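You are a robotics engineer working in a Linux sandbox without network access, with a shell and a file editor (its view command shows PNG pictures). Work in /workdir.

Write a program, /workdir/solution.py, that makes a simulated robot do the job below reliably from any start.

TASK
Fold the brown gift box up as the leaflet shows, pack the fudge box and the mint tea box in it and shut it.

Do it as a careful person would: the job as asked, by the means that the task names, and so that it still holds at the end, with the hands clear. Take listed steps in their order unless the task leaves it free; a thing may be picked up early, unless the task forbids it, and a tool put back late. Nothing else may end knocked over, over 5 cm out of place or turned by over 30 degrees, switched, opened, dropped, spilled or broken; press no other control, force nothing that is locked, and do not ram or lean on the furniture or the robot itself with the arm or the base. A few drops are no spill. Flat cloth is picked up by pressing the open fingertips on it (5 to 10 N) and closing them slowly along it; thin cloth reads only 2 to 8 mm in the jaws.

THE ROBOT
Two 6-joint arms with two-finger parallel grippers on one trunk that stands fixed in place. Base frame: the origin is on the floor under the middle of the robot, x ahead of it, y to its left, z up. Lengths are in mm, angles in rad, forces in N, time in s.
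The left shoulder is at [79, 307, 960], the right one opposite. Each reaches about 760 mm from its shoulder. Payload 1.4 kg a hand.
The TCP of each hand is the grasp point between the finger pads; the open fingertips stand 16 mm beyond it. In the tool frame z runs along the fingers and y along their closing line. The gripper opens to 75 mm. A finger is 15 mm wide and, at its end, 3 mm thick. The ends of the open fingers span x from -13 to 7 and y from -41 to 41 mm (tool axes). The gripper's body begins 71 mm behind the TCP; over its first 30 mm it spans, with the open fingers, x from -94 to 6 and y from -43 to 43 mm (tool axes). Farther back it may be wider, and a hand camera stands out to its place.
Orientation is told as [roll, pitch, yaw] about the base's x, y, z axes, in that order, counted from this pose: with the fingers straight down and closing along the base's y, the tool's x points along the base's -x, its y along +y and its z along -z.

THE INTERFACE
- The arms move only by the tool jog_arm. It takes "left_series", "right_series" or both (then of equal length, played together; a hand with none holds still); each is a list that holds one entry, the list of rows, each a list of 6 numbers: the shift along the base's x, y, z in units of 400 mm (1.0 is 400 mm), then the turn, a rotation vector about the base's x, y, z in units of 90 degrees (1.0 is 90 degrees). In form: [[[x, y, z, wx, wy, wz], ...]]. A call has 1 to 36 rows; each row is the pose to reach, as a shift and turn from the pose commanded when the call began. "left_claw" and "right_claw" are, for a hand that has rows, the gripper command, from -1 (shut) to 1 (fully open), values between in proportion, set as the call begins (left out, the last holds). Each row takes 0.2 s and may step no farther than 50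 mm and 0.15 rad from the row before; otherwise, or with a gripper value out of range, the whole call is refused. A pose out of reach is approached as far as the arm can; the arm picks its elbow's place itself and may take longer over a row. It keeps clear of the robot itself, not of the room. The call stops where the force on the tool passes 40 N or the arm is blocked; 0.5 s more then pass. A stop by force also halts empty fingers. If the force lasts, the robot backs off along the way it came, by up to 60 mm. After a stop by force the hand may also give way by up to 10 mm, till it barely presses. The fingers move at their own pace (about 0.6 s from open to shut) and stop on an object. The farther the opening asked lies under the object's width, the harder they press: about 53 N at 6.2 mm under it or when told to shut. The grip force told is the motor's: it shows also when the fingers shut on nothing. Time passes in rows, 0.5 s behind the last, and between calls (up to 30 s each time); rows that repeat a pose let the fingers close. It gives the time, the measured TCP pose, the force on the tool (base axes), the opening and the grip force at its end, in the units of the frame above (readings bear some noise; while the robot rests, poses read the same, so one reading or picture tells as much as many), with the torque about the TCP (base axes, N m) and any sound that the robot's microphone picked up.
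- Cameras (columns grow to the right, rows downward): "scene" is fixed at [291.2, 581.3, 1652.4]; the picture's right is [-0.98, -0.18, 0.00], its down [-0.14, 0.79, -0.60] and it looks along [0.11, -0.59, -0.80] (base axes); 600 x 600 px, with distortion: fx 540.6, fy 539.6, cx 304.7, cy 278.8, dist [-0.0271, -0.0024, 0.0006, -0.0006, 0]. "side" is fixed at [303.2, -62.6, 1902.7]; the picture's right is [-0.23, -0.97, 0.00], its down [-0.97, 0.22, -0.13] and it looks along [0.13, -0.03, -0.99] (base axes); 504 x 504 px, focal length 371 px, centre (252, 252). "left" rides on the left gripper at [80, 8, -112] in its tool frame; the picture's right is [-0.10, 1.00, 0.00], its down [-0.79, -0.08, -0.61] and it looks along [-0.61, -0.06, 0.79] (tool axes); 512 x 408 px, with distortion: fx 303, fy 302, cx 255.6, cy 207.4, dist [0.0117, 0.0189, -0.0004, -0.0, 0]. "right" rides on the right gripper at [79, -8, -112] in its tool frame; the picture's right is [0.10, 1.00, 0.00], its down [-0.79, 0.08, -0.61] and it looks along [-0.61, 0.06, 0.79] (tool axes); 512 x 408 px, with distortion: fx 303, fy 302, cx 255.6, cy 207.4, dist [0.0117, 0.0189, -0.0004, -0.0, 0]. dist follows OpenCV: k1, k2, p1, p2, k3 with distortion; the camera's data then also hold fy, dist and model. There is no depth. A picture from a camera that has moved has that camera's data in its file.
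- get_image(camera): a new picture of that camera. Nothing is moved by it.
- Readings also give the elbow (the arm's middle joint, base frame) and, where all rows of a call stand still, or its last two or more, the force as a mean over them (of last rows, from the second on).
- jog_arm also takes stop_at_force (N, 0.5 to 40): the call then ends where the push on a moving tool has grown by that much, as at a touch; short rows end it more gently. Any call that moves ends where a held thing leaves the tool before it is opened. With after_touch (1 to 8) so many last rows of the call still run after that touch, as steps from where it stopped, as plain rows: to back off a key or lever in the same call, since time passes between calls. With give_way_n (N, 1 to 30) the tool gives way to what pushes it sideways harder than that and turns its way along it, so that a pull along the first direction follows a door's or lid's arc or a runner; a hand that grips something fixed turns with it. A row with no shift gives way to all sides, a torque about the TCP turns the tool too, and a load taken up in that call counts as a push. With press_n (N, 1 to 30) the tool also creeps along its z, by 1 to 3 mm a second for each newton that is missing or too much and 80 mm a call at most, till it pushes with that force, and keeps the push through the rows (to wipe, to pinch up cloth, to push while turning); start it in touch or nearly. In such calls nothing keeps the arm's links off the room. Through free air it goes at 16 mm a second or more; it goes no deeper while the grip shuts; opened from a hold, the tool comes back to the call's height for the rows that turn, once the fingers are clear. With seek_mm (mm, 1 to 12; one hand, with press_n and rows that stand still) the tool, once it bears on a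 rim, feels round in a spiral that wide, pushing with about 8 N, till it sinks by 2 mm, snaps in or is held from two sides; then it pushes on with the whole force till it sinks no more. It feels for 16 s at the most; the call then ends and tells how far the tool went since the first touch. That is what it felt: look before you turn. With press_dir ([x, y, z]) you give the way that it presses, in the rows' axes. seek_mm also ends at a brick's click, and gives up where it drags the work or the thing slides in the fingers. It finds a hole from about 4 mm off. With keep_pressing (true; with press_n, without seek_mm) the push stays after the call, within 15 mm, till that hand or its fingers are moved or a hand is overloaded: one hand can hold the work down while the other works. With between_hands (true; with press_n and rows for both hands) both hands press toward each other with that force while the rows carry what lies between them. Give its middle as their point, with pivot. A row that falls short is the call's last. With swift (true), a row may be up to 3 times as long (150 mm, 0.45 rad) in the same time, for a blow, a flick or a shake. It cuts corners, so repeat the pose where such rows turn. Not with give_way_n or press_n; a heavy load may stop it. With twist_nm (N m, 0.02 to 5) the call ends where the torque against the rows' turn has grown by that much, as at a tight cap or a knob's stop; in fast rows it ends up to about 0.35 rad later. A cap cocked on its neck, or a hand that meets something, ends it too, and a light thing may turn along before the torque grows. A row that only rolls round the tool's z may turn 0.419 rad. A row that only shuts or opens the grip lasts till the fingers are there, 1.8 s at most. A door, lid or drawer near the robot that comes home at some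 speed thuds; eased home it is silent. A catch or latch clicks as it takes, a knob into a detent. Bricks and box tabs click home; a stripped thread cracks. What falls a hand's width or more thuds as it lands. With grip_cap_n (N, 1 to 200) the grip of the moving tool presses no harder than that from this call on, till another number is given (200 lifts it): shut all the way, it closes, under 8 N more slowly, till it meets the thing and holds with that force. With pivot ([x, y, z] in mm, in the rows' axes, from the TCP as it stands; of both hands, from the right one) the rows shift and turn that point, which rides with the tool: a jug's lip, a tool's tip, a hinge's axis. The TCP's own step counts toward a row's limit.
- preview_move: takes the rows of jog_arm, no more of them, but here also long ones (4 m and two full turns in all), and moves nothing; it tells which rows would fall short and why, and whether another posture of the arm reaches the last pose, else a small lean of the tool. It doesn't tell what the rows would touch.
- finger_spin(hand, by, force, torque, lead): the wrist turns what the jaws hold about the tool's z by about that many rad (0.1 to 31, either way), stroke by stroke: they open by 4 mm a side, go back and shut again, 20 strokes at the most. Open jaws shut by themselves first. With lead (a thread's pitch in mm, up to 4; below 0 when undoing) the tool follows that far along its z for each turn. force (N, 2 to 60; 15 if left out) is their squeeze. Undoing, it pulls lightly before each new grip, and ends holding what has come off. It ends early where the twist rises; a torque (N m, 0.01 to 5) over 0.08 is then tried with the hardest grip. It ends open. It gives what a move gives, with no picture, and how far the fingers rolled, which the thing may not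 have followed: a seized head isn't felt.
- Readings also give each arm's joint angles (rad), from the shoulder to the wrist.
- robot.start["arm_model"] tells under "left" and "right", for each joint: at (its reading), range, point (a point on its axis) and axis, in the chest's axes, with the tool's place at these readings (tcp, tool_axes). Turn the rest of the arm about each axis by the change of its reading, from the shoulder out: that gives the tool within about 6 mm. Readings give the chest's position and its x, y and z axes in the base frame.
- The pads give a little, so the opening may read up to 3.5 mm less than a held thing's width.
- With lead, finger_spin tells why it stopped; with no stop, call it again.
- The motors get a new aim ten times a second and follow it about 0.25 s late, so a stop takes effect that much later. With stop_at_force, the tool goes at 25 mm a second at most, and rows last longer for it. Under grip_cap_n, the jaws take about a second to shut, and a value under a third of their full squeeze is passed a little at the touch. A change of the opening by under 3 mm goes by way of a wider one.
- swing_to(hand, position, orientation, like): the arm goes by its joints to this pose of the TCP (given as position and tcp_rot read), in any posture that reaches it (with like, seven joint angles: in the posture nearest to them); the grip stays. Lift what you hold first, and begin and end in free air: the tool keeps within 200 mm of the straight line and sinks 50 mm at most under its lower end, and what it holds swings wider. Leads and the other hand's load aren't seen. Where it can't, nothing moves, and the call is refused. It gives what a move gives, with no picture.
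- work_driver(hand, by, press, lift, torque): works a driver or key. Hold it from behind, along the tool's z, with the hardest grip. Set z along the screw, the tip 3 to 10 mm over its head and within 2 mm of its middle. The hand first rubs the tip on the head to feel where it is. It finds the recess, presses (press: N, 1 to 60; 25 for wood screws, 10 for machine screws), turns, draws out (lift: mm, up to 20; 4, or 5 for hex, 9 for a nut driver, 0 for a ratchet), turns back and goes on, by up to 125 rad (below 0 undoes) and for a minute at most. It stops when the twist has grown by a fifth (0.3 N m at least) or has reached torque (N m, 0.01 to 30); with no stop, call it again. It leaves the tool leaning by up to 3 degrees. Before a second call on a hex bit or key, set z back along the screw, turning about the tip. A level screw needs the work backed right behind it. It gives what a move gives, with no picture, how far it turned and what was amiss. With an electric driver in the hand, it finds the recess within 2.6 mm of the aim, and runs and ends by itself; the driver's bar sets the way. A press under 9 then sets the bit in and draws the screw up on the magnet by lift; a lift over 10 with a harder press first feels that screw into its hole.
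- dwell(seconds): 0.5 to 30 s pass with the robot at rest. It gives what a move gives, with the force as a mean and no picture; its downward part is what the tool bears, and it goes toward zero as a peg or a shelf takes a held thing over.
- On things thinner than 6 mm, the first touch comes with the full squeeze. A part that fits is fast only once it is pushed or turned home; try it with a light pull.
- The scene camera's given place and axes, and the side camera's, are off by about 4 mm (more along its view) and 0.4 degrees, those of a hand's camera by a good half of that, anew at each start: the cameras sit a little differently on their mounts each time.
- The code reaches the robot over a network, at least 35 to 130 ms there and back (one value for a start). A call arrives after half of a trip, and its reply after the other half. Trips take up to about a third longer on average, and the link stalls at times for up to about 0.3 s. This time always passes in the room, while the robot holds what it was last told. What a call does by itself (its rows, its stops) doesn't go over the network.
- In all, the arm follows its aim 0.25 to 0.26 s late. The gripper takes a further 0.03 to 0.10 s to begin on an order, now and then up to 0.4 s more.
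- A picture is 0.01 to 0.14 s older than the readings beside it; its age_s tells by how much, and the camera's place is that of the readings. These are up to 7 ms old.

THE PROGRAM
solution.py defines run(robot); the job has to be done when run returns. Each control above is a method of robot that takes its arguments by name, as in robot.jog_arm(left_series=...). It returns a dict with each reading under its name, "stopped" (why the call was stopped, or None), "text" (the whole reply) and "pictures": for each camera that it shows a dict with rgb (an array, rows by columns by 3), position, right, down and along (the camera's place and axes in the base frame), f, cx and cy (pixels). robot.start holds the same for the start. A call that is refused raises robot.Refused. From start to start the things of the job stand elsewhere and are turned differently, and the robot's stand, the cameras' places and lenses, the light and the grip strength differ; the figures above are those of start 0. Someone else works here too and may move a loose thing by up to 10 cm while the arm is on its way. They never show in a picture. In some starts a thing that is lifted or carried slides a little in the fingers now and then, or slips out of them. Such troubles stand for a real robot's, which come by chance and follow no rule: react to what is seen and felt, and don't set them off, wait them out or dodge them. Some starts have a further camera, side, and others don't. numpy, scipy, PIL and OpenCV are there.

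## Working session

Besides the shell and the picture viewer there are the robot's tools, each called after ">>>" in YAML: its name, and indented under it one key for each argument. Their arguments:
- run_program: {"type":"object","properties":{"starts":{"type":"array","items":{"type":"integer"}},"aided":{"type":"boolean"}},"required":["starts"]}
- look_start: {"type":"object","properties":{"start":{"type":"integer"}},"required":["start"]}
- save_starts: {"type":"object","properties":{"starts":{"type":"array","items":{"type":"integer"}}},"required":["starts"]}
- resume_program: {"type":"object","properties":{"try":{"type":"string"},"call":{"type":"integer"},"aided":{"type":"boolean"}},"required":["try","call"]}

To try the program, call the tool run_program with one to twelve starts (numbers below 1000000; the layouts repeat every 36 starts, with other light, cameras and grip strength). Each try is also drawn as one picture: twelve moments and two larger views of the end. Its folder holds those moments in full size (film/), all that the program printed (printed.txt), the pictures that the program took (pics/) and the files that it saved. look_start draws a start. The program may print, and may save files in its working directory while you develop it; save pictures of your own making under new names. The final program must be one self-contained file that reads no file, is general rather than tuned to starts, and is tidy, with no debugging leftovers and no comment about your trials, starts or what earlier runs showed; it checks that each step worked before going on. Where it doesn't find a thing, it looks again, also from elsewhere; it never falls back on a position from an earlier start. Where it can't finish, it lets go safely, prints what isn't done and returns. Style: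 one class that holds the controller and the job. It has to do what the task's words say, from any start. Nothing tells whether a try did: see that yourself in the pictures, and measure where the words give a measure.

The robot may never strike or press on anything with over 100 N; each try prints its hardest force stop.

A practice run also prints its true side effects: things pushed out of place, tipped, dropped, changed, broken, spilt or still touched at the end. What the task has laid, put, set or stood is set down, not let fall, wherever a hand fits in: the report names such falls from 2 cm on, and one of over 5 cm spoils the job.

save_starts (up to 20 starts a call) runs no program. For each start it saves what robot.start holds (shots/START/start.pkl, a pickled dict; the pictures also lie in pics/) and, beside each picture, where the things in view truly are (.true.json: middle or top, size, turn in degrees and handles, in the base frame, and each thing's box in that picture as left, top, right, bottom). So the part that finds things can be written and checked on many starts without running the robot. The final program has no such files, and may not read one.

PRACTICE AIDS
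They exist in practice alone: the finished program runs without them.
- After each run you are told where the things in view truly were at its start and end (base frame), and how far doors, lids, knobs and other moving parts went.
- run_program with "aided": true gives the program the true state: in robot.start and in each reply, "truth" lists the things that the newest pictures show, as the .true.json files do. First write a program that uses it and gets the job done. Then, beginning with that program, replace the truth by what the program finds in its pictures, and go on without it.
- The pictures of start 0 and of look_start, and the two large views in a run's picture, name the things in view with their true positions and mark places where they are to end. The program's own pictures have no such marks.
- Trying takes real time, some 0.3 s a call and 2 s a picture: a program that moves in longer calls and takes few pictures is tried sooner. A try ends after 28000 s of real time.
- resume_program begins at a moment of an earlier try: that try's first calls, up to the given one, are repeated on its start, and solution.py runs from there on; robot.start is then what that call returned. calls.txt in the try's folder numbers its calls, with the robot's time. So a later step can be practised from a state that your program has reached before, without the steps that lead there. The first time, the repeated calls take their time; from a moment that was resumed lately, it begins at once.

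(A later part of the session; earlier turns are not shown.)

```bash
cd /workdir && ls && cat src/a_head.py src/b_arm.py
```

```text
exp
pics
runs
shots
solution.py
src
start0
tools
v
"""Folds a flat mailer box, packs two small boxes in it and shuts it.

The box's own frame has its origin on the table under the middle of the box's floor, u toward
the lid, v to the left and z up. Lengths are in mm, forces in N, hinge angles in degrees.
"""
from copy import copy
from types import SimpleNamespace

import cv2
import numpy as np
from scipy.ndimage import map_coordinates
from scipy.spatial.transform import Rotation

HANDS = ('left', 'right')
SIDE = {'left': 1, 'right': -1}
OTHER = {'left': 'right', 'right': 'left'}
TABLE = 740.0
TRUNK = (810.0, 855.0)  # the heights between which the plate under the shoulders lies
FINGERTIP = 16.0
OPEN = 75.0
DOWN = np.array([0.0, 0.0, -1.0])

# The arms: joints in use, their stiffness (N mm / rad), the lag that their friction causes, and
# the play and the share of flex that lie between the motors and the links.
JOINTS = [0, 1, 3, 4, 5, 6]
STIFFNESS = np.array([80e3, 80e3, 80e3, 10e3, 10e3, 10e3])
FRICTION = np.radians([0.4, 1.25, 0.9, 0.8, 0.6, 0.7])
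PLAY = np.radians([0.13, 0.02, 0.02, 0.12, 0.12, 0.25])
FLEX = 0.07
# Spread of what the readings hide: joint offsets, sag, tool turn (degrees), tool and base shift.
HIDDEN = np.array([1, 1, 1, 2, 2, 2, 0.1, 1.5, 1.5, 2.5, 2.5, 0.5, 0.6, 0.6, 0.6, 2.5, 2.5, 2.5, 10, 10, 5])
# A finger's outline in the tool frame, from the fingertip: x, thickness, z.
FINGER = np.array([(7, 3, 0), (-8, 3, 0), (-42, 12, -40), (-66, 17, -57), (-94, 22, -66), (-94, 22, -87),
                   (7, 22, -87)], float)
APEX = (5.0, 2.1)  # the corner of a fingertip that its camera sees: x, and y beyond the pad

# Places of the left hand over the table (x, y, height, then out, ahead, yaw as in tool) for the first looks.
SURVEY = [(380, 280, 240, 0, 4, -90), (300, 300, 260, 25, 25, -30), (420, 160, 260, 10, 18, -70)]
PARK = (380, 345, 190, 12, 8, -80)
CALIBRATION = [(300, 200, 230, 20, 10, 0), (300, 130, 130, 0, 25, 0), (340, 150, 130, 35, 0, 0),
               (330, 170, 150, 45, 20, 20), (390, 250, 120, 55, 10, 0), (370, 130, 150, 10, 10, 50),
               (430, 170, 140, 10, 10, -45), (380, 210, 110, 25, 0, -90), (400, 150, 170, 0, 0, -110),
               (320, 200, 190, 10, 0, -60)]

CELL = 5.0
MAP_X, MAP_Y = np.meshgrid(np.arange(0, 1050, CELL), np.arange(-700, 700, CELL), indexing='ij')


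def vec(*values):
    return np.array(values, float)


def unit(v):
    return np.asarray(v, float) / np.linalg.norm(v)


def expm(w):
    return Rotation.from_rotvec(w).as_matrix()


def logm(matrix):
    return Rotation.from_matrix(matrix).as_rotvec()


def turn(axis, degrees):
    return expm(np.eye(3)['xyz'.index(axis)] * np.radians(degrees))


def cos(degrees):
    return np.cos(np.radians(degrees))


def sin(degrees):
    return np.sin(np.radians(degrees))


def tool(out=0, ahead=0, yaw=0):
    """A left hand's axes: fingers down, turned by yaw, then leaning back and out to its side."""
    return turn('x', -out) @ turn('y', -ahead) @ turn('z', yaw) @ np.diag([-1.0, 1.0, -1.0])


def blank_panels():
    """The blank's panels, parents first: name -> parent, point on the hinge, its axis, outline."""
    def both(half):
        return half + [(u, -v) for u, v in reversed(half)]

    panels = {
        'floor': (None, (0, 0), (1, 0), both([(-64, 103.3), (64, 103.3)])),
        'front wall': ('floor', (-64, 0), (0, 1),
                       both([(-64, 100), (-128.7, 100), (-128.7, 11), (-121, 8), (-117.7, 1)])),
        'back wall': ('floor', (64, 0), (0, -1), both([(64, 100), (129, 100)])),
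        'lid': ('back wall', (129, 0), (0, -1), both([(129, 92), (253.3, 92)])),
        'tuck flap': ('lid', (253.3, 0), (0, -1), both([(253.3, 88), (293, 88), (303, 85.3), (310.3, 78), (313, 68)])),
    }
    ear = [(126, 100), (124, 135), (111, 160), (70, 160), (67, 157), (67, 100)]
    for hand, s in SIDE.items():
        for name, parent, hinge, outline in (
                ('front ear', 'front wall', 99.9, [(-u, v) for u, v in ear]),
                ('back ear', 'back wall', 99.9, ear),
                ('outer wall', 'floor', 103.3, [(-65, 103.3), (-65, 168.3), (65, 168.3), (65, 103.3)]),
                ('wall top', hand + ' outer wall', 168.3, [(-62, 168.3), (-62, 175), (62, 175), (62, 168.3)]),
                ('inner wall', hand + ' wall top', 175,
                 [(-62, 175), (-58, 238), (-46, 238), (-44, 241), (-24, 241), (-22, 238), (22, 238), (24, 241),
                  (44, 241), (46, 238), (58, 238), (62, 175)]),
                ('lid wing', 'lid', 92.1,
                 [(130, 92), (133, 103), (141, 118), (155, 131), (184, 148), (227, 148), (247, 92)])):
            panels[f'{hand} {name}'] = (parent, (0, s * hinge), (s, 0), [(u, s * v) for u, v in outline])
    return panels


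PANELS = blank_panels()
LEAFLET = (420, 193, 275)
ITEMS = {'fudge box': (110, 52, 20), 'mint tea box': (100, 55, 20)}


class GiftBoxPacker:
    """Drives the two arms, reads the cameras and does the job step by step."""

    def __init__(self, robot):
        self.robot = robot
        self.reading = robot.start
        self.fixed = {name: np.zeros(6) for name in robot.start['pictures'] if name not in HANDS}
        self.tones = {}
        self.arms = {}
        for hand in HANDS:
            model, chest = robot.start['arm_model'][hand], np.array(robot.start['chest position'])
            axis = np.array(model['axis'])[JOINTS]
            axes = Rotation.from_matrix(np.array(model['tool_axes']).T).as_matrix()
            self.arms[hand] = SimpleNamespace(
                zero=np.array(model['at'])[JOINTS], limits=np.array(model['range'])[JOINTS],
                point=np.array(model['point'])[JOINTS] + chest, axis=axis / np.linalg.norm(axis, axis=1)[:, None],
                tip=np.array(model['tcp']) + chest + FINGERTIP * axes[:, 2], axes=axes,
                errors=np.zeros(len(HIDDEN)), doubt=np.diag(HIDDEN ** 2.0), camera_shift=np.zeros(3),
                lag=np.zeros(6), rise=0.0)
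            self.forget_command(hand)
        self.unsure = False
        self.box = np.zeros(3)
        self.angles = dict.fromkeys(PANELS, 0.0)
        self.table = None
        self.leaflet = None
        self.items = {}

    # ------------------------------------------------------------------ the arms

    def motors(self, hand):
        return np.array(self.reading[hand + '_joint angles'])[JOINTS]

    def joints(self, hand):
        return self.motors(hand) - self.arms[hand].lag

    def gap(self, hand):
        return self.reading[hand + '_finger_gap']

    def forget_command(self, hand):
        """At the start and after a stop the robot is commanded to where it stands."""
        arm = self.arms[hand]
        axes = Rotation.from_euler('xyz', self.reading[hand + '_tcp_rot']).as_matrix() @ tool()
        arm.sent = np.array(self.reading[hand + '_position']), axes
        arm.aim, arm.heading, arm.side, arm.push = self.joints(hand), np.zeros(6), np.zeros(6), np.zeros(3)

    def chain(self, hand, q):
        """The fingertip, the tool's axes and the joints' axes and points, as the readings have them."""
        arm = self.arms[hand]
        rotation, shift, axis, point = np.eye(3), np.zeros(3), [], []
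        for own_axis, own_point, step in zip(arm.axis, arm.point, expm(arm.axis * (q - arm.zero)[:, None])):
            axis.append(rotation @ own_axis)
            point.append(rotation @ own_point + shift)
            shift = shift + rotation @ (own_point - step @ own_point)
            rotation = rotation @ step
        return rotation @ arm.tip + shift, rotation @ arm.axes, np.array(axis), np.array(point)

    def error_model(self, hand, q):
        """Also the Jacobian, and how each hidden error shifts and turns the fingertip."""
        tip, axes, axis, point = self.chain(hand, q)
        jacobian = np.r_[np.cross(axis, tip - point).T, axis.T]
        load = np.cross(axis, tip + axes @ vec(-44, 0, -126) - point)[:, 2] / 300
        none, degree = np.zeros((3, 3)), np.radians(1)
        effect = np.c_[degree * jacobian, degree * jacobian * load, np.r_[none, degree * axes], np.r_[axes, none],
                       np.r_[np.eye(3), none]]
        return tip, axes, jacobian, effect

    def true_pose(self, hand, q=None):
        tip, axes, jacobian, effect = self.error_model(hand, self.joints(hand) if q is None else q)
        error = effect @ self.arms[hand].errors
        return tip + error[:3], expm(error[3:]) @ axes, jacobian

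    def solve(self, hand, tip, axes, q):
        """Joint angles near q that bring the true fingertip to this pose, or None."""
        scale = vec(300, 300, 300, 1, 1, 1)
        for _ in range(60):
            now, now_axes, jacobian = self.true_pose(hand, q)
            miss = np.r_[tip - now, logm(axes @ now_axes.T)] / scale
            if np.abs(miss).max() < 4e-4:
                limits = self.arms[hand].limits
                return q if min((q - limits[:, 0]).min(), (limits[:, 1] - q).min()) > 0.025 else None
            jacobian = jacobian / scale[:, None]
            step = jacobian.T @ np.linalg.solve(jacobian @ jacobian.T + 1e-4 * np.eye(6), miss)
            q = q + step * min(1, 0.4 / np.abs(step).max())
        return None

    def posture(self, hand, tip, axes):
        """Joint angles for a pose, with the elbow up, whatever the arm's present ones are."""
        arm = self.arms[hand]
        wrist = tip + axes @ vec(-44, 0, -182) - arm.point[0]
        bearing = np.arctan2(wrist[1], wrist[0]) * np.sign(arm.axis[0, 2])
        for roll in (0, -1.3, 1.3):
            q = self.solve(hand, tip, axes, vec(bearing, 0.6, 1.6, 0.6, 1.57, roll))
            if q is not None:
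                return q
        return None

    def move(self, ways, step=30.0, gaps=None, rest=0, **options):
        """Takes each hand along its way: poses of (fingertip, axes, push that it exerts there).

        A hand that holds the box down meanwhile leans against the other hand's sideways push.
        """
        ways = {hand: way if isinstance(way, list) else [way] for hand, way in ways.items()}
        last = {hand: self.true_pose(hand, self.arms[hand].aim)[:2] + (self.arms[hand].push,) for hand in ways}
        paths = {hand: [] for hand in ways}
        for i in range(max(map(len, ways.values()))):
            goal = {hand: way[min(i, len(way) - 1)] for hand, way in ways.items()}
            change = {hand: (goal[hand][0] - tip, logm(goal[hand][1] @ axes.T), goal[hand][2] - push)
                      for hand, (tip, axes, push) in last.items()}
            count = max(int(np.linalg.norm(part) / size + 0.95) for parts in change.values()
                        for part, size in zip(parts, (step, min(0.12, step / 100), 4))) or 1
            for hand, (tip, axes, push) in last.items():
                shift, spin, more = change[hand]
                for share in np.arange(1, count + 1) / count:
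                    q = self.solve(hand, tip + share * shift, expm(share * spin) @ axes,
                                   paths[hand][-1][0] if paths[hand] else self.arms[hand].aim)
                    if q is None:
                        raise RuntimeError(f'the {hand} arm cannot reach {(tip + share * shift).round()}')
                    paths[hand].append((q, push + share * more))
            last = goal
        for hand in list(paths):
            holder = self.arms[OTHER[hand]]
            if OTHER[hand] not in paths and holder.push[2] < -10:
                paths[OTHER[hand]] = [(holder.aim, np.r_[-0.7 * push[:2], holder.push[2]]) for _, push in paths[hand]]
        self.play({hand: path + path[-1:] * rest for hand, path in paths.items()}, gaps, **options)

    def swing(self, goals, gaps=None):
        """Takes each hand to its pose through free air, by its joints."""
        ends = {hand: self.posture(hand, *goal[:2]) for hand, goal in goals.items()}
        for hand, q in ends.items():
            if q is None:
                raise RuntimeError(f'the {hand} arm cannot reach {goals[hand][0].round()}')
        count = int(max(np.abs(q - self.arms[hand].aim).max() for hand, q in ends.items()) / 0.1) + 2
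        shares = (1 - np.cos(np.linspace(0, np.pi, count + 1)[1:])) / 2
        self.play({hand: [(self.arms[hand].aim + share * (q - self.arms[hand].aim), np.zeros(3)) for share in shares]
                   for hand, q in ends.items()}, gaps)

    def grip(self, gaps, rows=3, **options):
        self.play({hand: [(self.arms[hand].aim, self.arms[hand].push)] * rows for hand in gaps}, gaps, **options)

    def wait(self, seconds):
        self.reading = self.robot.dwell(seconds=seconds)

    def renew_command(self):
        """After a stop the commanded poses are unsure: commands both hands, in free air, to where they are."""
        for hand in HANDS if self.unsure else ():
            self.forget_command(hand)
            self.reading = self.robot.swing_to(
                hand=hand, position=list(self.reading[hand + '_position']),
                orientation=list(self.reading[hand + '_tcp_rot']), like=list(self.reading[hand + '_joint angles']))
        self.unsure = False

    def play(self, paths, gaps=None, firm=True, **options):
        """Plays joint paths, aiming beyond them by what the joints' friction and the push take away."""
        count = len(next(iter(paths.values())))
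        poses = {hand: [self.arms[hand].sent] * (count + 1) for hand in HANDS}
        for hand, path in paths.items():
            arm, anchor = self.arms[hand], self.joints(hand)
            for i, (q, push) in enumerate(path):
                moves = np.abs(q - anchor) > np.radians(0.12)
                arm.heading = np.where(moves, np.sign(q - anchor), arm.heading / 2)
                anchor, arm.side = np.where(moves, q, anchor), np.where(moves, arm.heading, arm.side)
                give = push @ self.true_pose(hand, q)[2][:3] / STIFFNESS
                arm.lag = arm.side * PLAY + FLEX * give
                tip, axes = self.chain(hand, q + arm.lag + arm.heading * FRICTION + give)[:2]
                poses[hand][i + 1] = tip - FINGERTIP * axes[:, 2], axes
                arm.aim, arm.push = q, push
        rows = {hand: [] for hand in HANDS}
        for i in range(count):
            change = {hand: (way[i + 1][0] - way[i][0], logm(way[i + 1][1] @ way[i][1].T))
                      for hand, way in poses.items()}
            parts = 1 + int(max(max(np.linalg.norm(shift) / 48, np.linalg.norm(spin) / 0.145)
                                for shift, spin in change.values()))
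            for hand, (shift, spin) in change.items():
                rows[hand] += [(poses[hand][i][0] + share * shift, expm(share * spin) @ poses[hand][i][1])
                               for share in np.arange(1, parts + 1) / parts]
        for hand, gap in (gaps or {}).items():
            options[hand + '_claw'] = float(np.clip(2 * gap / OPEN - 1, -1, 1))
        for first in range(0, len(rows['left']), 36):
            for hand, arm in self.arms.items():
                batch = rows[hand][first:first + 36]
                options[hand + '_series'] = [[np.r_[(place - arm.sent[0]) / 400,
                                                    logm(axes @ arm.sent[1].T) / (np.pi / 2)].tolist()
                                              for place, axes in batch]]
                arm.sent = batch[-1]
            self.reading = self.robot.jog_arm(**options)
            if self.reading['stopped'] or 'out of reach' in self.reading['text']:
                for hand in HANDS:
                    self.forget_command(hand)
                self.unsure = True
                if not firm:
                    return
                raise RuntimeError(f'the arms stopped: {self.reading["stopped"] or "out of reach"}')

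    def at(self, hand, tip, axes, push=(0, 0, 0), box=None):
        """A pose that is told in the box's frame for the left hand; the right hand's is its mirror image."""
        x, y, yaw = self.box if box is None else box
        mirror = np.diag([1.0, SIDE[hand], 1.0])
        frame = turn('z', yaw) @ mirror
        return vec(x, y, TABLE + self.arms[hand].rise) + frame @ tip, frame @ axes @ mirror, frame @ push

    def place_of(self, hand):
        """Where the fingertip is in the box's frame, told as for the left hand."""
        origin, _, _ = self.at(hand, (0, 0, 0), np.eye(3))
        return turn('z', -self.box[2]) @ (self.true_pose(hand)[0] - origin) * vec(1, SIDE[hand], 1)
```

```bash
cd /workdir && cat src/e_fold.py src/d_prep.py
```

```text
    # ------------------------------------------------------------------ holding and moving the box

    def touch(self, hand, point, axes, way, push=(0, 0, 0), gap=0.0, box=None):
        """The pose in which the fingers' end, coming along this way, just meets a point."""
        corners = np.array([(x, s * (gap / 2 + 3), 0) for x in (-8, 6) for s in (1, -1)]) @ axes.T
        weights = np.exp(corners @ unit(way) / 1.5)
        return self.at(hand, point - weights @ corners / weights.sum(), axes, push, box)

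    def pad(self, hand, point, axes, finger, push=(0, 0, 0), gap=OPEN):
        """The pose in which the end of one finger's pad is at a point; finger is 1 or -1 along the tool's y."""
        return self.at(hand, point - axes[:, 1] * finger * gap / 2, axes, push)

    def hold(self, hand, spot, axes, force=20.0, above=60):
        """Sets a shut hand on the card from above and leaves it pressing there."""
        def pose(height, push=0.0):
            return self.touch(hand, vec(*spot, 3) - axes[:, 2] * (height - 3), axes, DOWN, push * DOWN)

        self.move({hand: [pose(above), pose(12)]}, gaps={hand: 0})
        self.move({hand: [pose(3), pose(3, force)]}, step=5)

    def feel_table(self, hand, pose):
        """Goes to a pose in which a finger should just touch the table, presses lightly and learns where it does."""
        tip, axes, _ = pose
        self.move({hand: [(tip + (0, 0, 10), axes, np.zeros(3)), pose, (tip, axes, 6 * DOWN)]}, step=12, rest=1)
        self.arms[hand].rise += np.clip(self.true_pose(hand)[0][2] - tip[2], -8, 8)
        self.trace(f'felt {self.arms[hand].rise:.1f}')

    def lift(self, hand, height=60, **options):
        """Takes a hand straight up."""
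        tip, axes, _ = self.true_pose(hand, self.arms[hand].aim)
        self.move({hand: [(tip, axes, np.zeros(3)), (tip + (0, 0, height), axes, np.zeros(3))]}, **options)

    def drag(self, goal, spots, force=7.0, above=60):
        """Slides the box to a new pose under two fingertips; spots are their places in the box's frame."""
        def poses(box, height, push=0.0, pull=np.zeros(3)):
            return {hand: self.touch(hand, (turn('z', box[2]) @ vec(*spot, height) + (*box[:2], 0)) * (1, SIDE[hand], 1),
                                     tool(22, 8, -75), DOWN, push * DOWN + pull * (1, SIDE[hand], 1), box=np.zeros(3))
                    for hand, spot in zip(HANDS, spots)}

        def ways(*stages):
            return {hand: [stage[hand] for stage in stages] for hand in HANDS}

        self.move(ways(poses(self.box, above), poses(self.box, 12)), gaps=dict.fromkeys(HANDS, 0))
        self.move(ways(poses(self.box, 3), poses(self.box, 3, force)), step=5)
        stages = []
        for before, box in zip(np.linspace(self.box, goal, 7), np.linspace(self.box, goal, 7)[1:]):
            start, stage = poses(before, 3), poses(box, 3, force)
            stages.append({hand: (tip, axes, push + 0.4 * force * (tip - start[hand][0]) / (np.linalg.norm(tip - start[hand][0]) + 1))
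                           for hand, (tip, axes, push) in stage.items()})
        self.move(ways(*stages), step=12)
        for _ in range(3):
            misses = {hand: (tip - self.true_pose(hand)[0]) * (1, 1, 0) for hand, (tip, _, _) in stages[-1].items()}
            self.trace('drag')
            if max(map(np.linalg.norm, misses.values())) < 4:
                break
            self.move({hand: (self.true_pose(hand, self.arms[hand].aim)[0] + misses[hand], *stages[-1][hand][1:])
                       for hand in HANDS}, step=8, rest=1)
        self.move(ways(poses(goal, 3, force), poses(goal, 3), poses(goal, 15), poses(goal, above)), step=15)
        self.box = np.array(goal, float)

    # ------------------------------------------------------------------ folding

    def trace(self, tag):
        pass

    def pinch_up(self, hand, hinge, edge, axes, angle=50, press=21.0, above=60):
        """Pinches a flat flap between its hinge and its free edge and rocks the hand, which bends the flap up."""
        hinge, edge = vec(*hinge, 3), vec(*edge, 3)
        along, width = unit(edge - hinge), np.linalg.norm(edge - hinge)
        foot = edge - (OPEN - 6) * along

        def pose(degrees, height=0.0, force=0.0, gap=OPEN):
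            rock = expm(np.cross(along, -DOWN) * np.radians(degrees - tilt))
            return self.at(hand, foot + rock @ along * gap / 2 - height * DOWN, rock @ axes, force * DOWN)

        for tilt in (2.0, 2.8, 1.0, 2.0, 3.3, 0.3):
            self.move({hand: [pose(0, above), pose(0, 35)]}, gaps={hand: OPEN}, grip_cap_n=200)
            self.measure(by=hand)
            self.move({hand: [pose(0, 10), pose(0, 5), pose(0), pose(0, 0, press)]}, step=8, rest=1)
            self.grip({hand: 0}, rows=5, grip_cap_n=14)
            gap = self.gap(hand)
            self.trace('pinched')
            if gap > width - 4:
                self.move({hand: [pose(degrees, 0, press, gap) for degrees in np.linspace(0, angle, 9)[1:]]},
                          step=8, firm=False)
                self.trace('rocked')
            if self.gap(hand) > width - 8 and gap > width - 4:
                self.move({hand: [pose(angle, 0, 4), pose(angle - 6, 0, 2), pose(angle - 12, 8), pose(angle - 25, above)]},
                          step=15, gaps={hand: OPEN}, grip_cap_n=200)
                self.renew_command()
                return
            self.lift(hand, 25, gaps={hand: self.gap(hand) + 4})
            self.renew_command()
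        raise RuntimeError('a flap could not be lifted')

    def fold_front_wall(self):
        def pose(angle, pushing=True, offset=(0, 0, 0)):
            fold = turn('y', angle)
            radius = np.interp(angle, (20, 45, 90), (66, 58, 44))
            sink = np.interp(angle, (20, 45, 70), (14, 14, 0))
            force = np.interp(angle, (15, 30, 50, 135, 146), (0, 2.5, 4, 7, 10)) * pushing
            way = turn('y', max(angle, 80))[:, 2]
            return self.touch('right', vec(-64, 55, 1.5) + fold @ vec(-radius, 0, -1.5 - sink) + offset,
                              tool(28, np.interp(angle, (40, 130), (5, 25)), -90), way, force * way)

        holding = tool(33, -5, -90)
        self.move({'right': pose(20, False, (-8, 0, 90)), 'left': self.at('left', (38, 85, 80), holding)},
                  gaps=dict.fromkeys(HANDS, 0))
        self.hold('left', (38, 35), holding, 18)
        self.measure('front wall', by='right')
        self.move({'right': [pose(20, False, (-8, 0, z)) for z in (40, 0)]})
        for angles in ((20, 30, 40, 50), (60, 70, 80, 90), (100, 110, 120, 130, 138, 146)):
            self.move({'right': [pose(angle) for angle in angles]}, step=8, rest=1)
            self.trace(angles[-1])
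        self.wait(6)
        self.move({'right': [pose(angle, False) for angle in (120, 100, 80, 70)] + [pose(70, False, (0, 0, 70))]}, step=15)
        self.angles['front wall'] = 86
        self.lift('left', 90)

    def fold_back_wall(self):
        def gripping(angle, out=0.0, slant=26):
            fold = turn('y', -angle)
            ear = fold @ turn('x', np.interp(angle, (35, 70, 115, 160), (8, 0, 0, -22)))
            axes = ear @ turn('z', -slant) @ tool(90)
            return self.at('left', vec(64, 100, 1.5) + ear @ vec(42, 40 + out, 0), axes)

        def under(back, height):
            axes = turn('z', -26) @ turn('y', 4) @ tool(62)
            return self.pad('left', vec(104 + back * sin(26), 140 + back * cos(26), height), axes, 1, gap=44)

        holding = tool(30, 10, -90)
        self.swing({'left': under(45, 60)}, {'left': 44})
        self.move({'right': self.at('right', (0, 100, 100), holding)}, gaps={'right': 0})
        self.hold('right', (15, 45), holding, 12)
        self.measure('back wall', 'left back ear')
        self.feel_table('left', under(42, 2.5))
        self.move({'left': [under(42, 9), under(30, 7.5), under(0, 8)]}, step=12)
        self.trace(14)
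        self.move({'left': gripping(35)}, step=12, rest=3, gaps={'left': 0})
        self.trace(35)
        self.park('right')
        start, goal = self.box.copy(), vec(410, -45, 7)
        for angles in ((45, 55, 65, 75, 85, 95), (105, 115, 125), (135, 145, 152, 160)):
            way = []
            for angle in angles:
                self.box = start + np.clip((angle - 65) / 60, 0, 1) * (goal - start)
                way.append(gripping(angle))
            self.move({'left': way}, step=12, rest=1)
            self.trace(angle)
        self.wait(6)
        start, goal, way = self.box.copy(), vec(390, 0, 0), []
        for angle in (145, 130, 110, 95, 88):
            self.box = start + np.clip((140 - angle) / 45, 0, 1) * (goal - start)
            way.append(gripping(angle))
        self.move({'left': way}, step=15)
        self.angles['back wall'] = 86
        self.grip({'left': 42})
        self.move({'left': [gripping(88, 30, 28), gripping(88, 60, 45)]})
        self.trace(75)

    def fold_ear(self, hand, wall):
        """Sweeps an ear of the front or back wall inward with a shut hand, which must not pull that wall outward."""
        s = 1 if wall == 'back' else -1
        axes = tool(45, 25, 15) if wall == 'back' else tool(45, 15, -90)

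        def pose(inward, out, force=0.0, height=33):
            way = unit(vec(-s * out, -max(inward - 8, 0), 0))
            return self.touch(hand, vec(s * (64 - inward), 100 + out, height), axes, way, force * way)

        self.move({hand: [pose(-42, 90, 0, 100), pose(-42, 75, 0, 45)]}, gaps={hand: 0})
        self.move({hand: [pose(-42, 40), pose(-15, 42), pose(10, 44, 1.5), pose(32, 38, 2), pose(46, 24, 2)]}, step=12)
        self.trace('half')
        self.move({hand: [pose(51, 8, 2), pose(49, -6, 2), pose(44, -15, 2)]}, step=10, rest=1)
        self.trace('ear')
        self.wait(3)
        self.move({hand: [pose(48, 0), pose(48, 30), pose(48, 70, 0, 90)]}, step=15)
        self.trace('left')

    def side_point(self, outer, roll, reach):
        """A point on the inner wall's outside, and the way into the card there; roll is the turn from the outer wall."""
        top, inner = outer + roll / 4, outer + roll
        way = vec(0, -sin(inner), cos(inner))
        return vec(0, 103.3 + 65 * cos(outer) + 6.7 * cos(top) + reach * cos(inner),
                   1.5 + 65 * sin(outer) + 6.7 * sin(top) + reach * sin(inner)) - 1.5 * way, way

    def raise_side(self, hand):
        """Stands a side's outer wall up."""
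        def pose(radius, angle, out, force=0.0):
            way = vec(0, -sin(angle), cos(angle))
            point = vec(0, 103.3 + radius * cos(angle), 1.5 + radius * sin(angle)) - 1.5 * way
            return self.touch(hand, point, tool(out, 25, 0), way, force * way)

        def low(v, z, out=55):
            return self.touch(hand, vec(0, v, z), tool(out, 25, 0), DOWN)

        self.move({hand: [low(265, 50), low(262, 25)]}, gaps={hand: 0})
        self.measure(hand + ' inner wall', by=hand)
        self.feel_table(hand, low(258, 0))
        self.move({hand: [low(258, 7), low(245, 6), low(222, 6)]}, step=10)
        self.move({hand: [pose(118, 10, 55), pose(117, 20, 55, 1), pose(115, 35, 52, 1), pose(113, 50, 48, 1),
                          pose(111, 62, 45, 1), pose(109, 74, 42, 1)]}, step=12, rest=4)
        self.trace('lifted')
        self.move({hand: [pose(110, 50, 48), pose(110, 28, 55), pose(100, 14, 55), pose(76, 16, 55)]}, step=15, rest=1)
        self.trace('deep')
        self.move({hand: [pose(74, angle, 58 - angle / 5, 0.5 + angle / 60) for angle in (25, 40, 55, 70, 85, 98)]}, step=10, rest=1)
        self.trace('up')
        self.wait(5)
        self.move({hand: [pose(74, angle, 58 - angle / 5) for angle in (80, 60, 45)] + [pose(115, 48, 40)]}, step=20)
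        self.trace('rests')
        self.angles[hand + ' outer wall'] = 58

    def roll_side(self, hand):
        """Rolls the inner wall over with one finger while the other backs the outer wall, and squeezes it home."""
        def pose(outer, roll, out, gap, back=0.0):
            point, way = self.side_point(outer, roll, 47)
            return self.pad(hand, point - (back + np.interp(roll, (30, 100), (3, 0))) * way, tool(out, 25, 0), -1, gap=gap)

        def astride(out, press=0.0, height=27):
            rock = turn('x', -out)
            return self.at(hand, vec(0, 100, 1.5) + rock @ vec(0, 0, height), rock @ tool(0, 25, 0), press * DOWN)

        names = [f'{hand} {name}' for name in ('outer wall', 'inner wall')]
        self.measure(*names, by=hand)
        outer, roll = (self.angles[name] for name in names)
        self.move({hand: pose(outer, roll, 38, OPEN, 20)}, gaps={hand: OPEN})
        self.move({hand: [pose(outer, roll, 38, OPEN), pose(90, max(roll, 35), 32, OPEN), pose(92, max(roll, 60), 30, OPEN)]}, step=10)
        self.trace('roll 60')
        for roll, out, gap in ((90, 26, 66), (120, 10, 50), (150, 0, 32), (170, 0, 17)):
            self.move({hand: [pose(90, roll - 12, out + 4, gap), pose(90, roll, out, gap)]}, step=8, gaps={hand: gap}, rest=1)
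            self.trace(f'roll {roll}')
        self.move({hand: astride(0)}, gaps={hand: 0}, rest=4)
        self.trace('shut')
        for out, press in ((0, 8), (-6, 8), (8, 8), (0, 16)):
            self.move({hand: astride(out, press)}, step=4, rest=2)
            self.trace(f'rock {out} {press}')
        self.move({hand: astride(0)})
        self.grip({hand: 30}, rows=3)
        self.trace('open')
        self.lift(hand, 80)
        self.trace('free')
    # ------------------------------------------------------------------ getting ready

    def hover(self, place, y=0.0):
        """Both hands, open, to this place of the left hand and to its mirror image."""
        self.swing({hand: self.at(hand, place[:3], tool(*place[3:]), box=(0, y, 0)) for hand in HANDS},
                   dict.fromkeys(HANDS, OPEN))

    def park(self, *hands):
        """Takes hands, by way of a height over the walls, to where they are clear of the box and see it."""
        ways = {}
        for hand in hands or HANDS:
            tip, axes, _ = self.true_pose(hand, self.arms[hand].aim)
            goal = self.at(hand, PARK[:3], tool(*PARK[3:]), box=(0, self.box[1], 0))
            ways[hand] = [(tip, axes, np.zeros(3)), (np.maximum(tip, (0, -np.inf, TABLE + 100)), axes, np.zeros(3)), goal]
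        self.move(ways, step=40)

    def calibrate(self):
        """Finds the flat blank and learns from it where the cameras and the fingertips truly are."""
        for place in SURVEY:
            self.hover(place)
            views = [self.look(name) for name in (*HANDS, *self.fixed)]
            if self.find_blank(views) < 0.55:
                continue
            self.align_fixed(views[2:])
            good, sightings = {hand: [] for hand in HANDS}, {hand: [] for hand in HANDS}
            for spot in CALIBRATION:
                self.hover(spot, 0.6 * self.box[1])
                for view in map(self.look, HANDS):
                    if self.learn_errors(view, sightings[view.name]):
                        good[view.name].append(view)
            for hand in HANDS:
                self.learn_fingertips(hand, good[hand])
            self.hover(place)
            views = [self.look(name) for name in (*HANDS, *self.fixed)]
            self.map_room(views + good['left'][2:] + good['right'][2:])
            return
```

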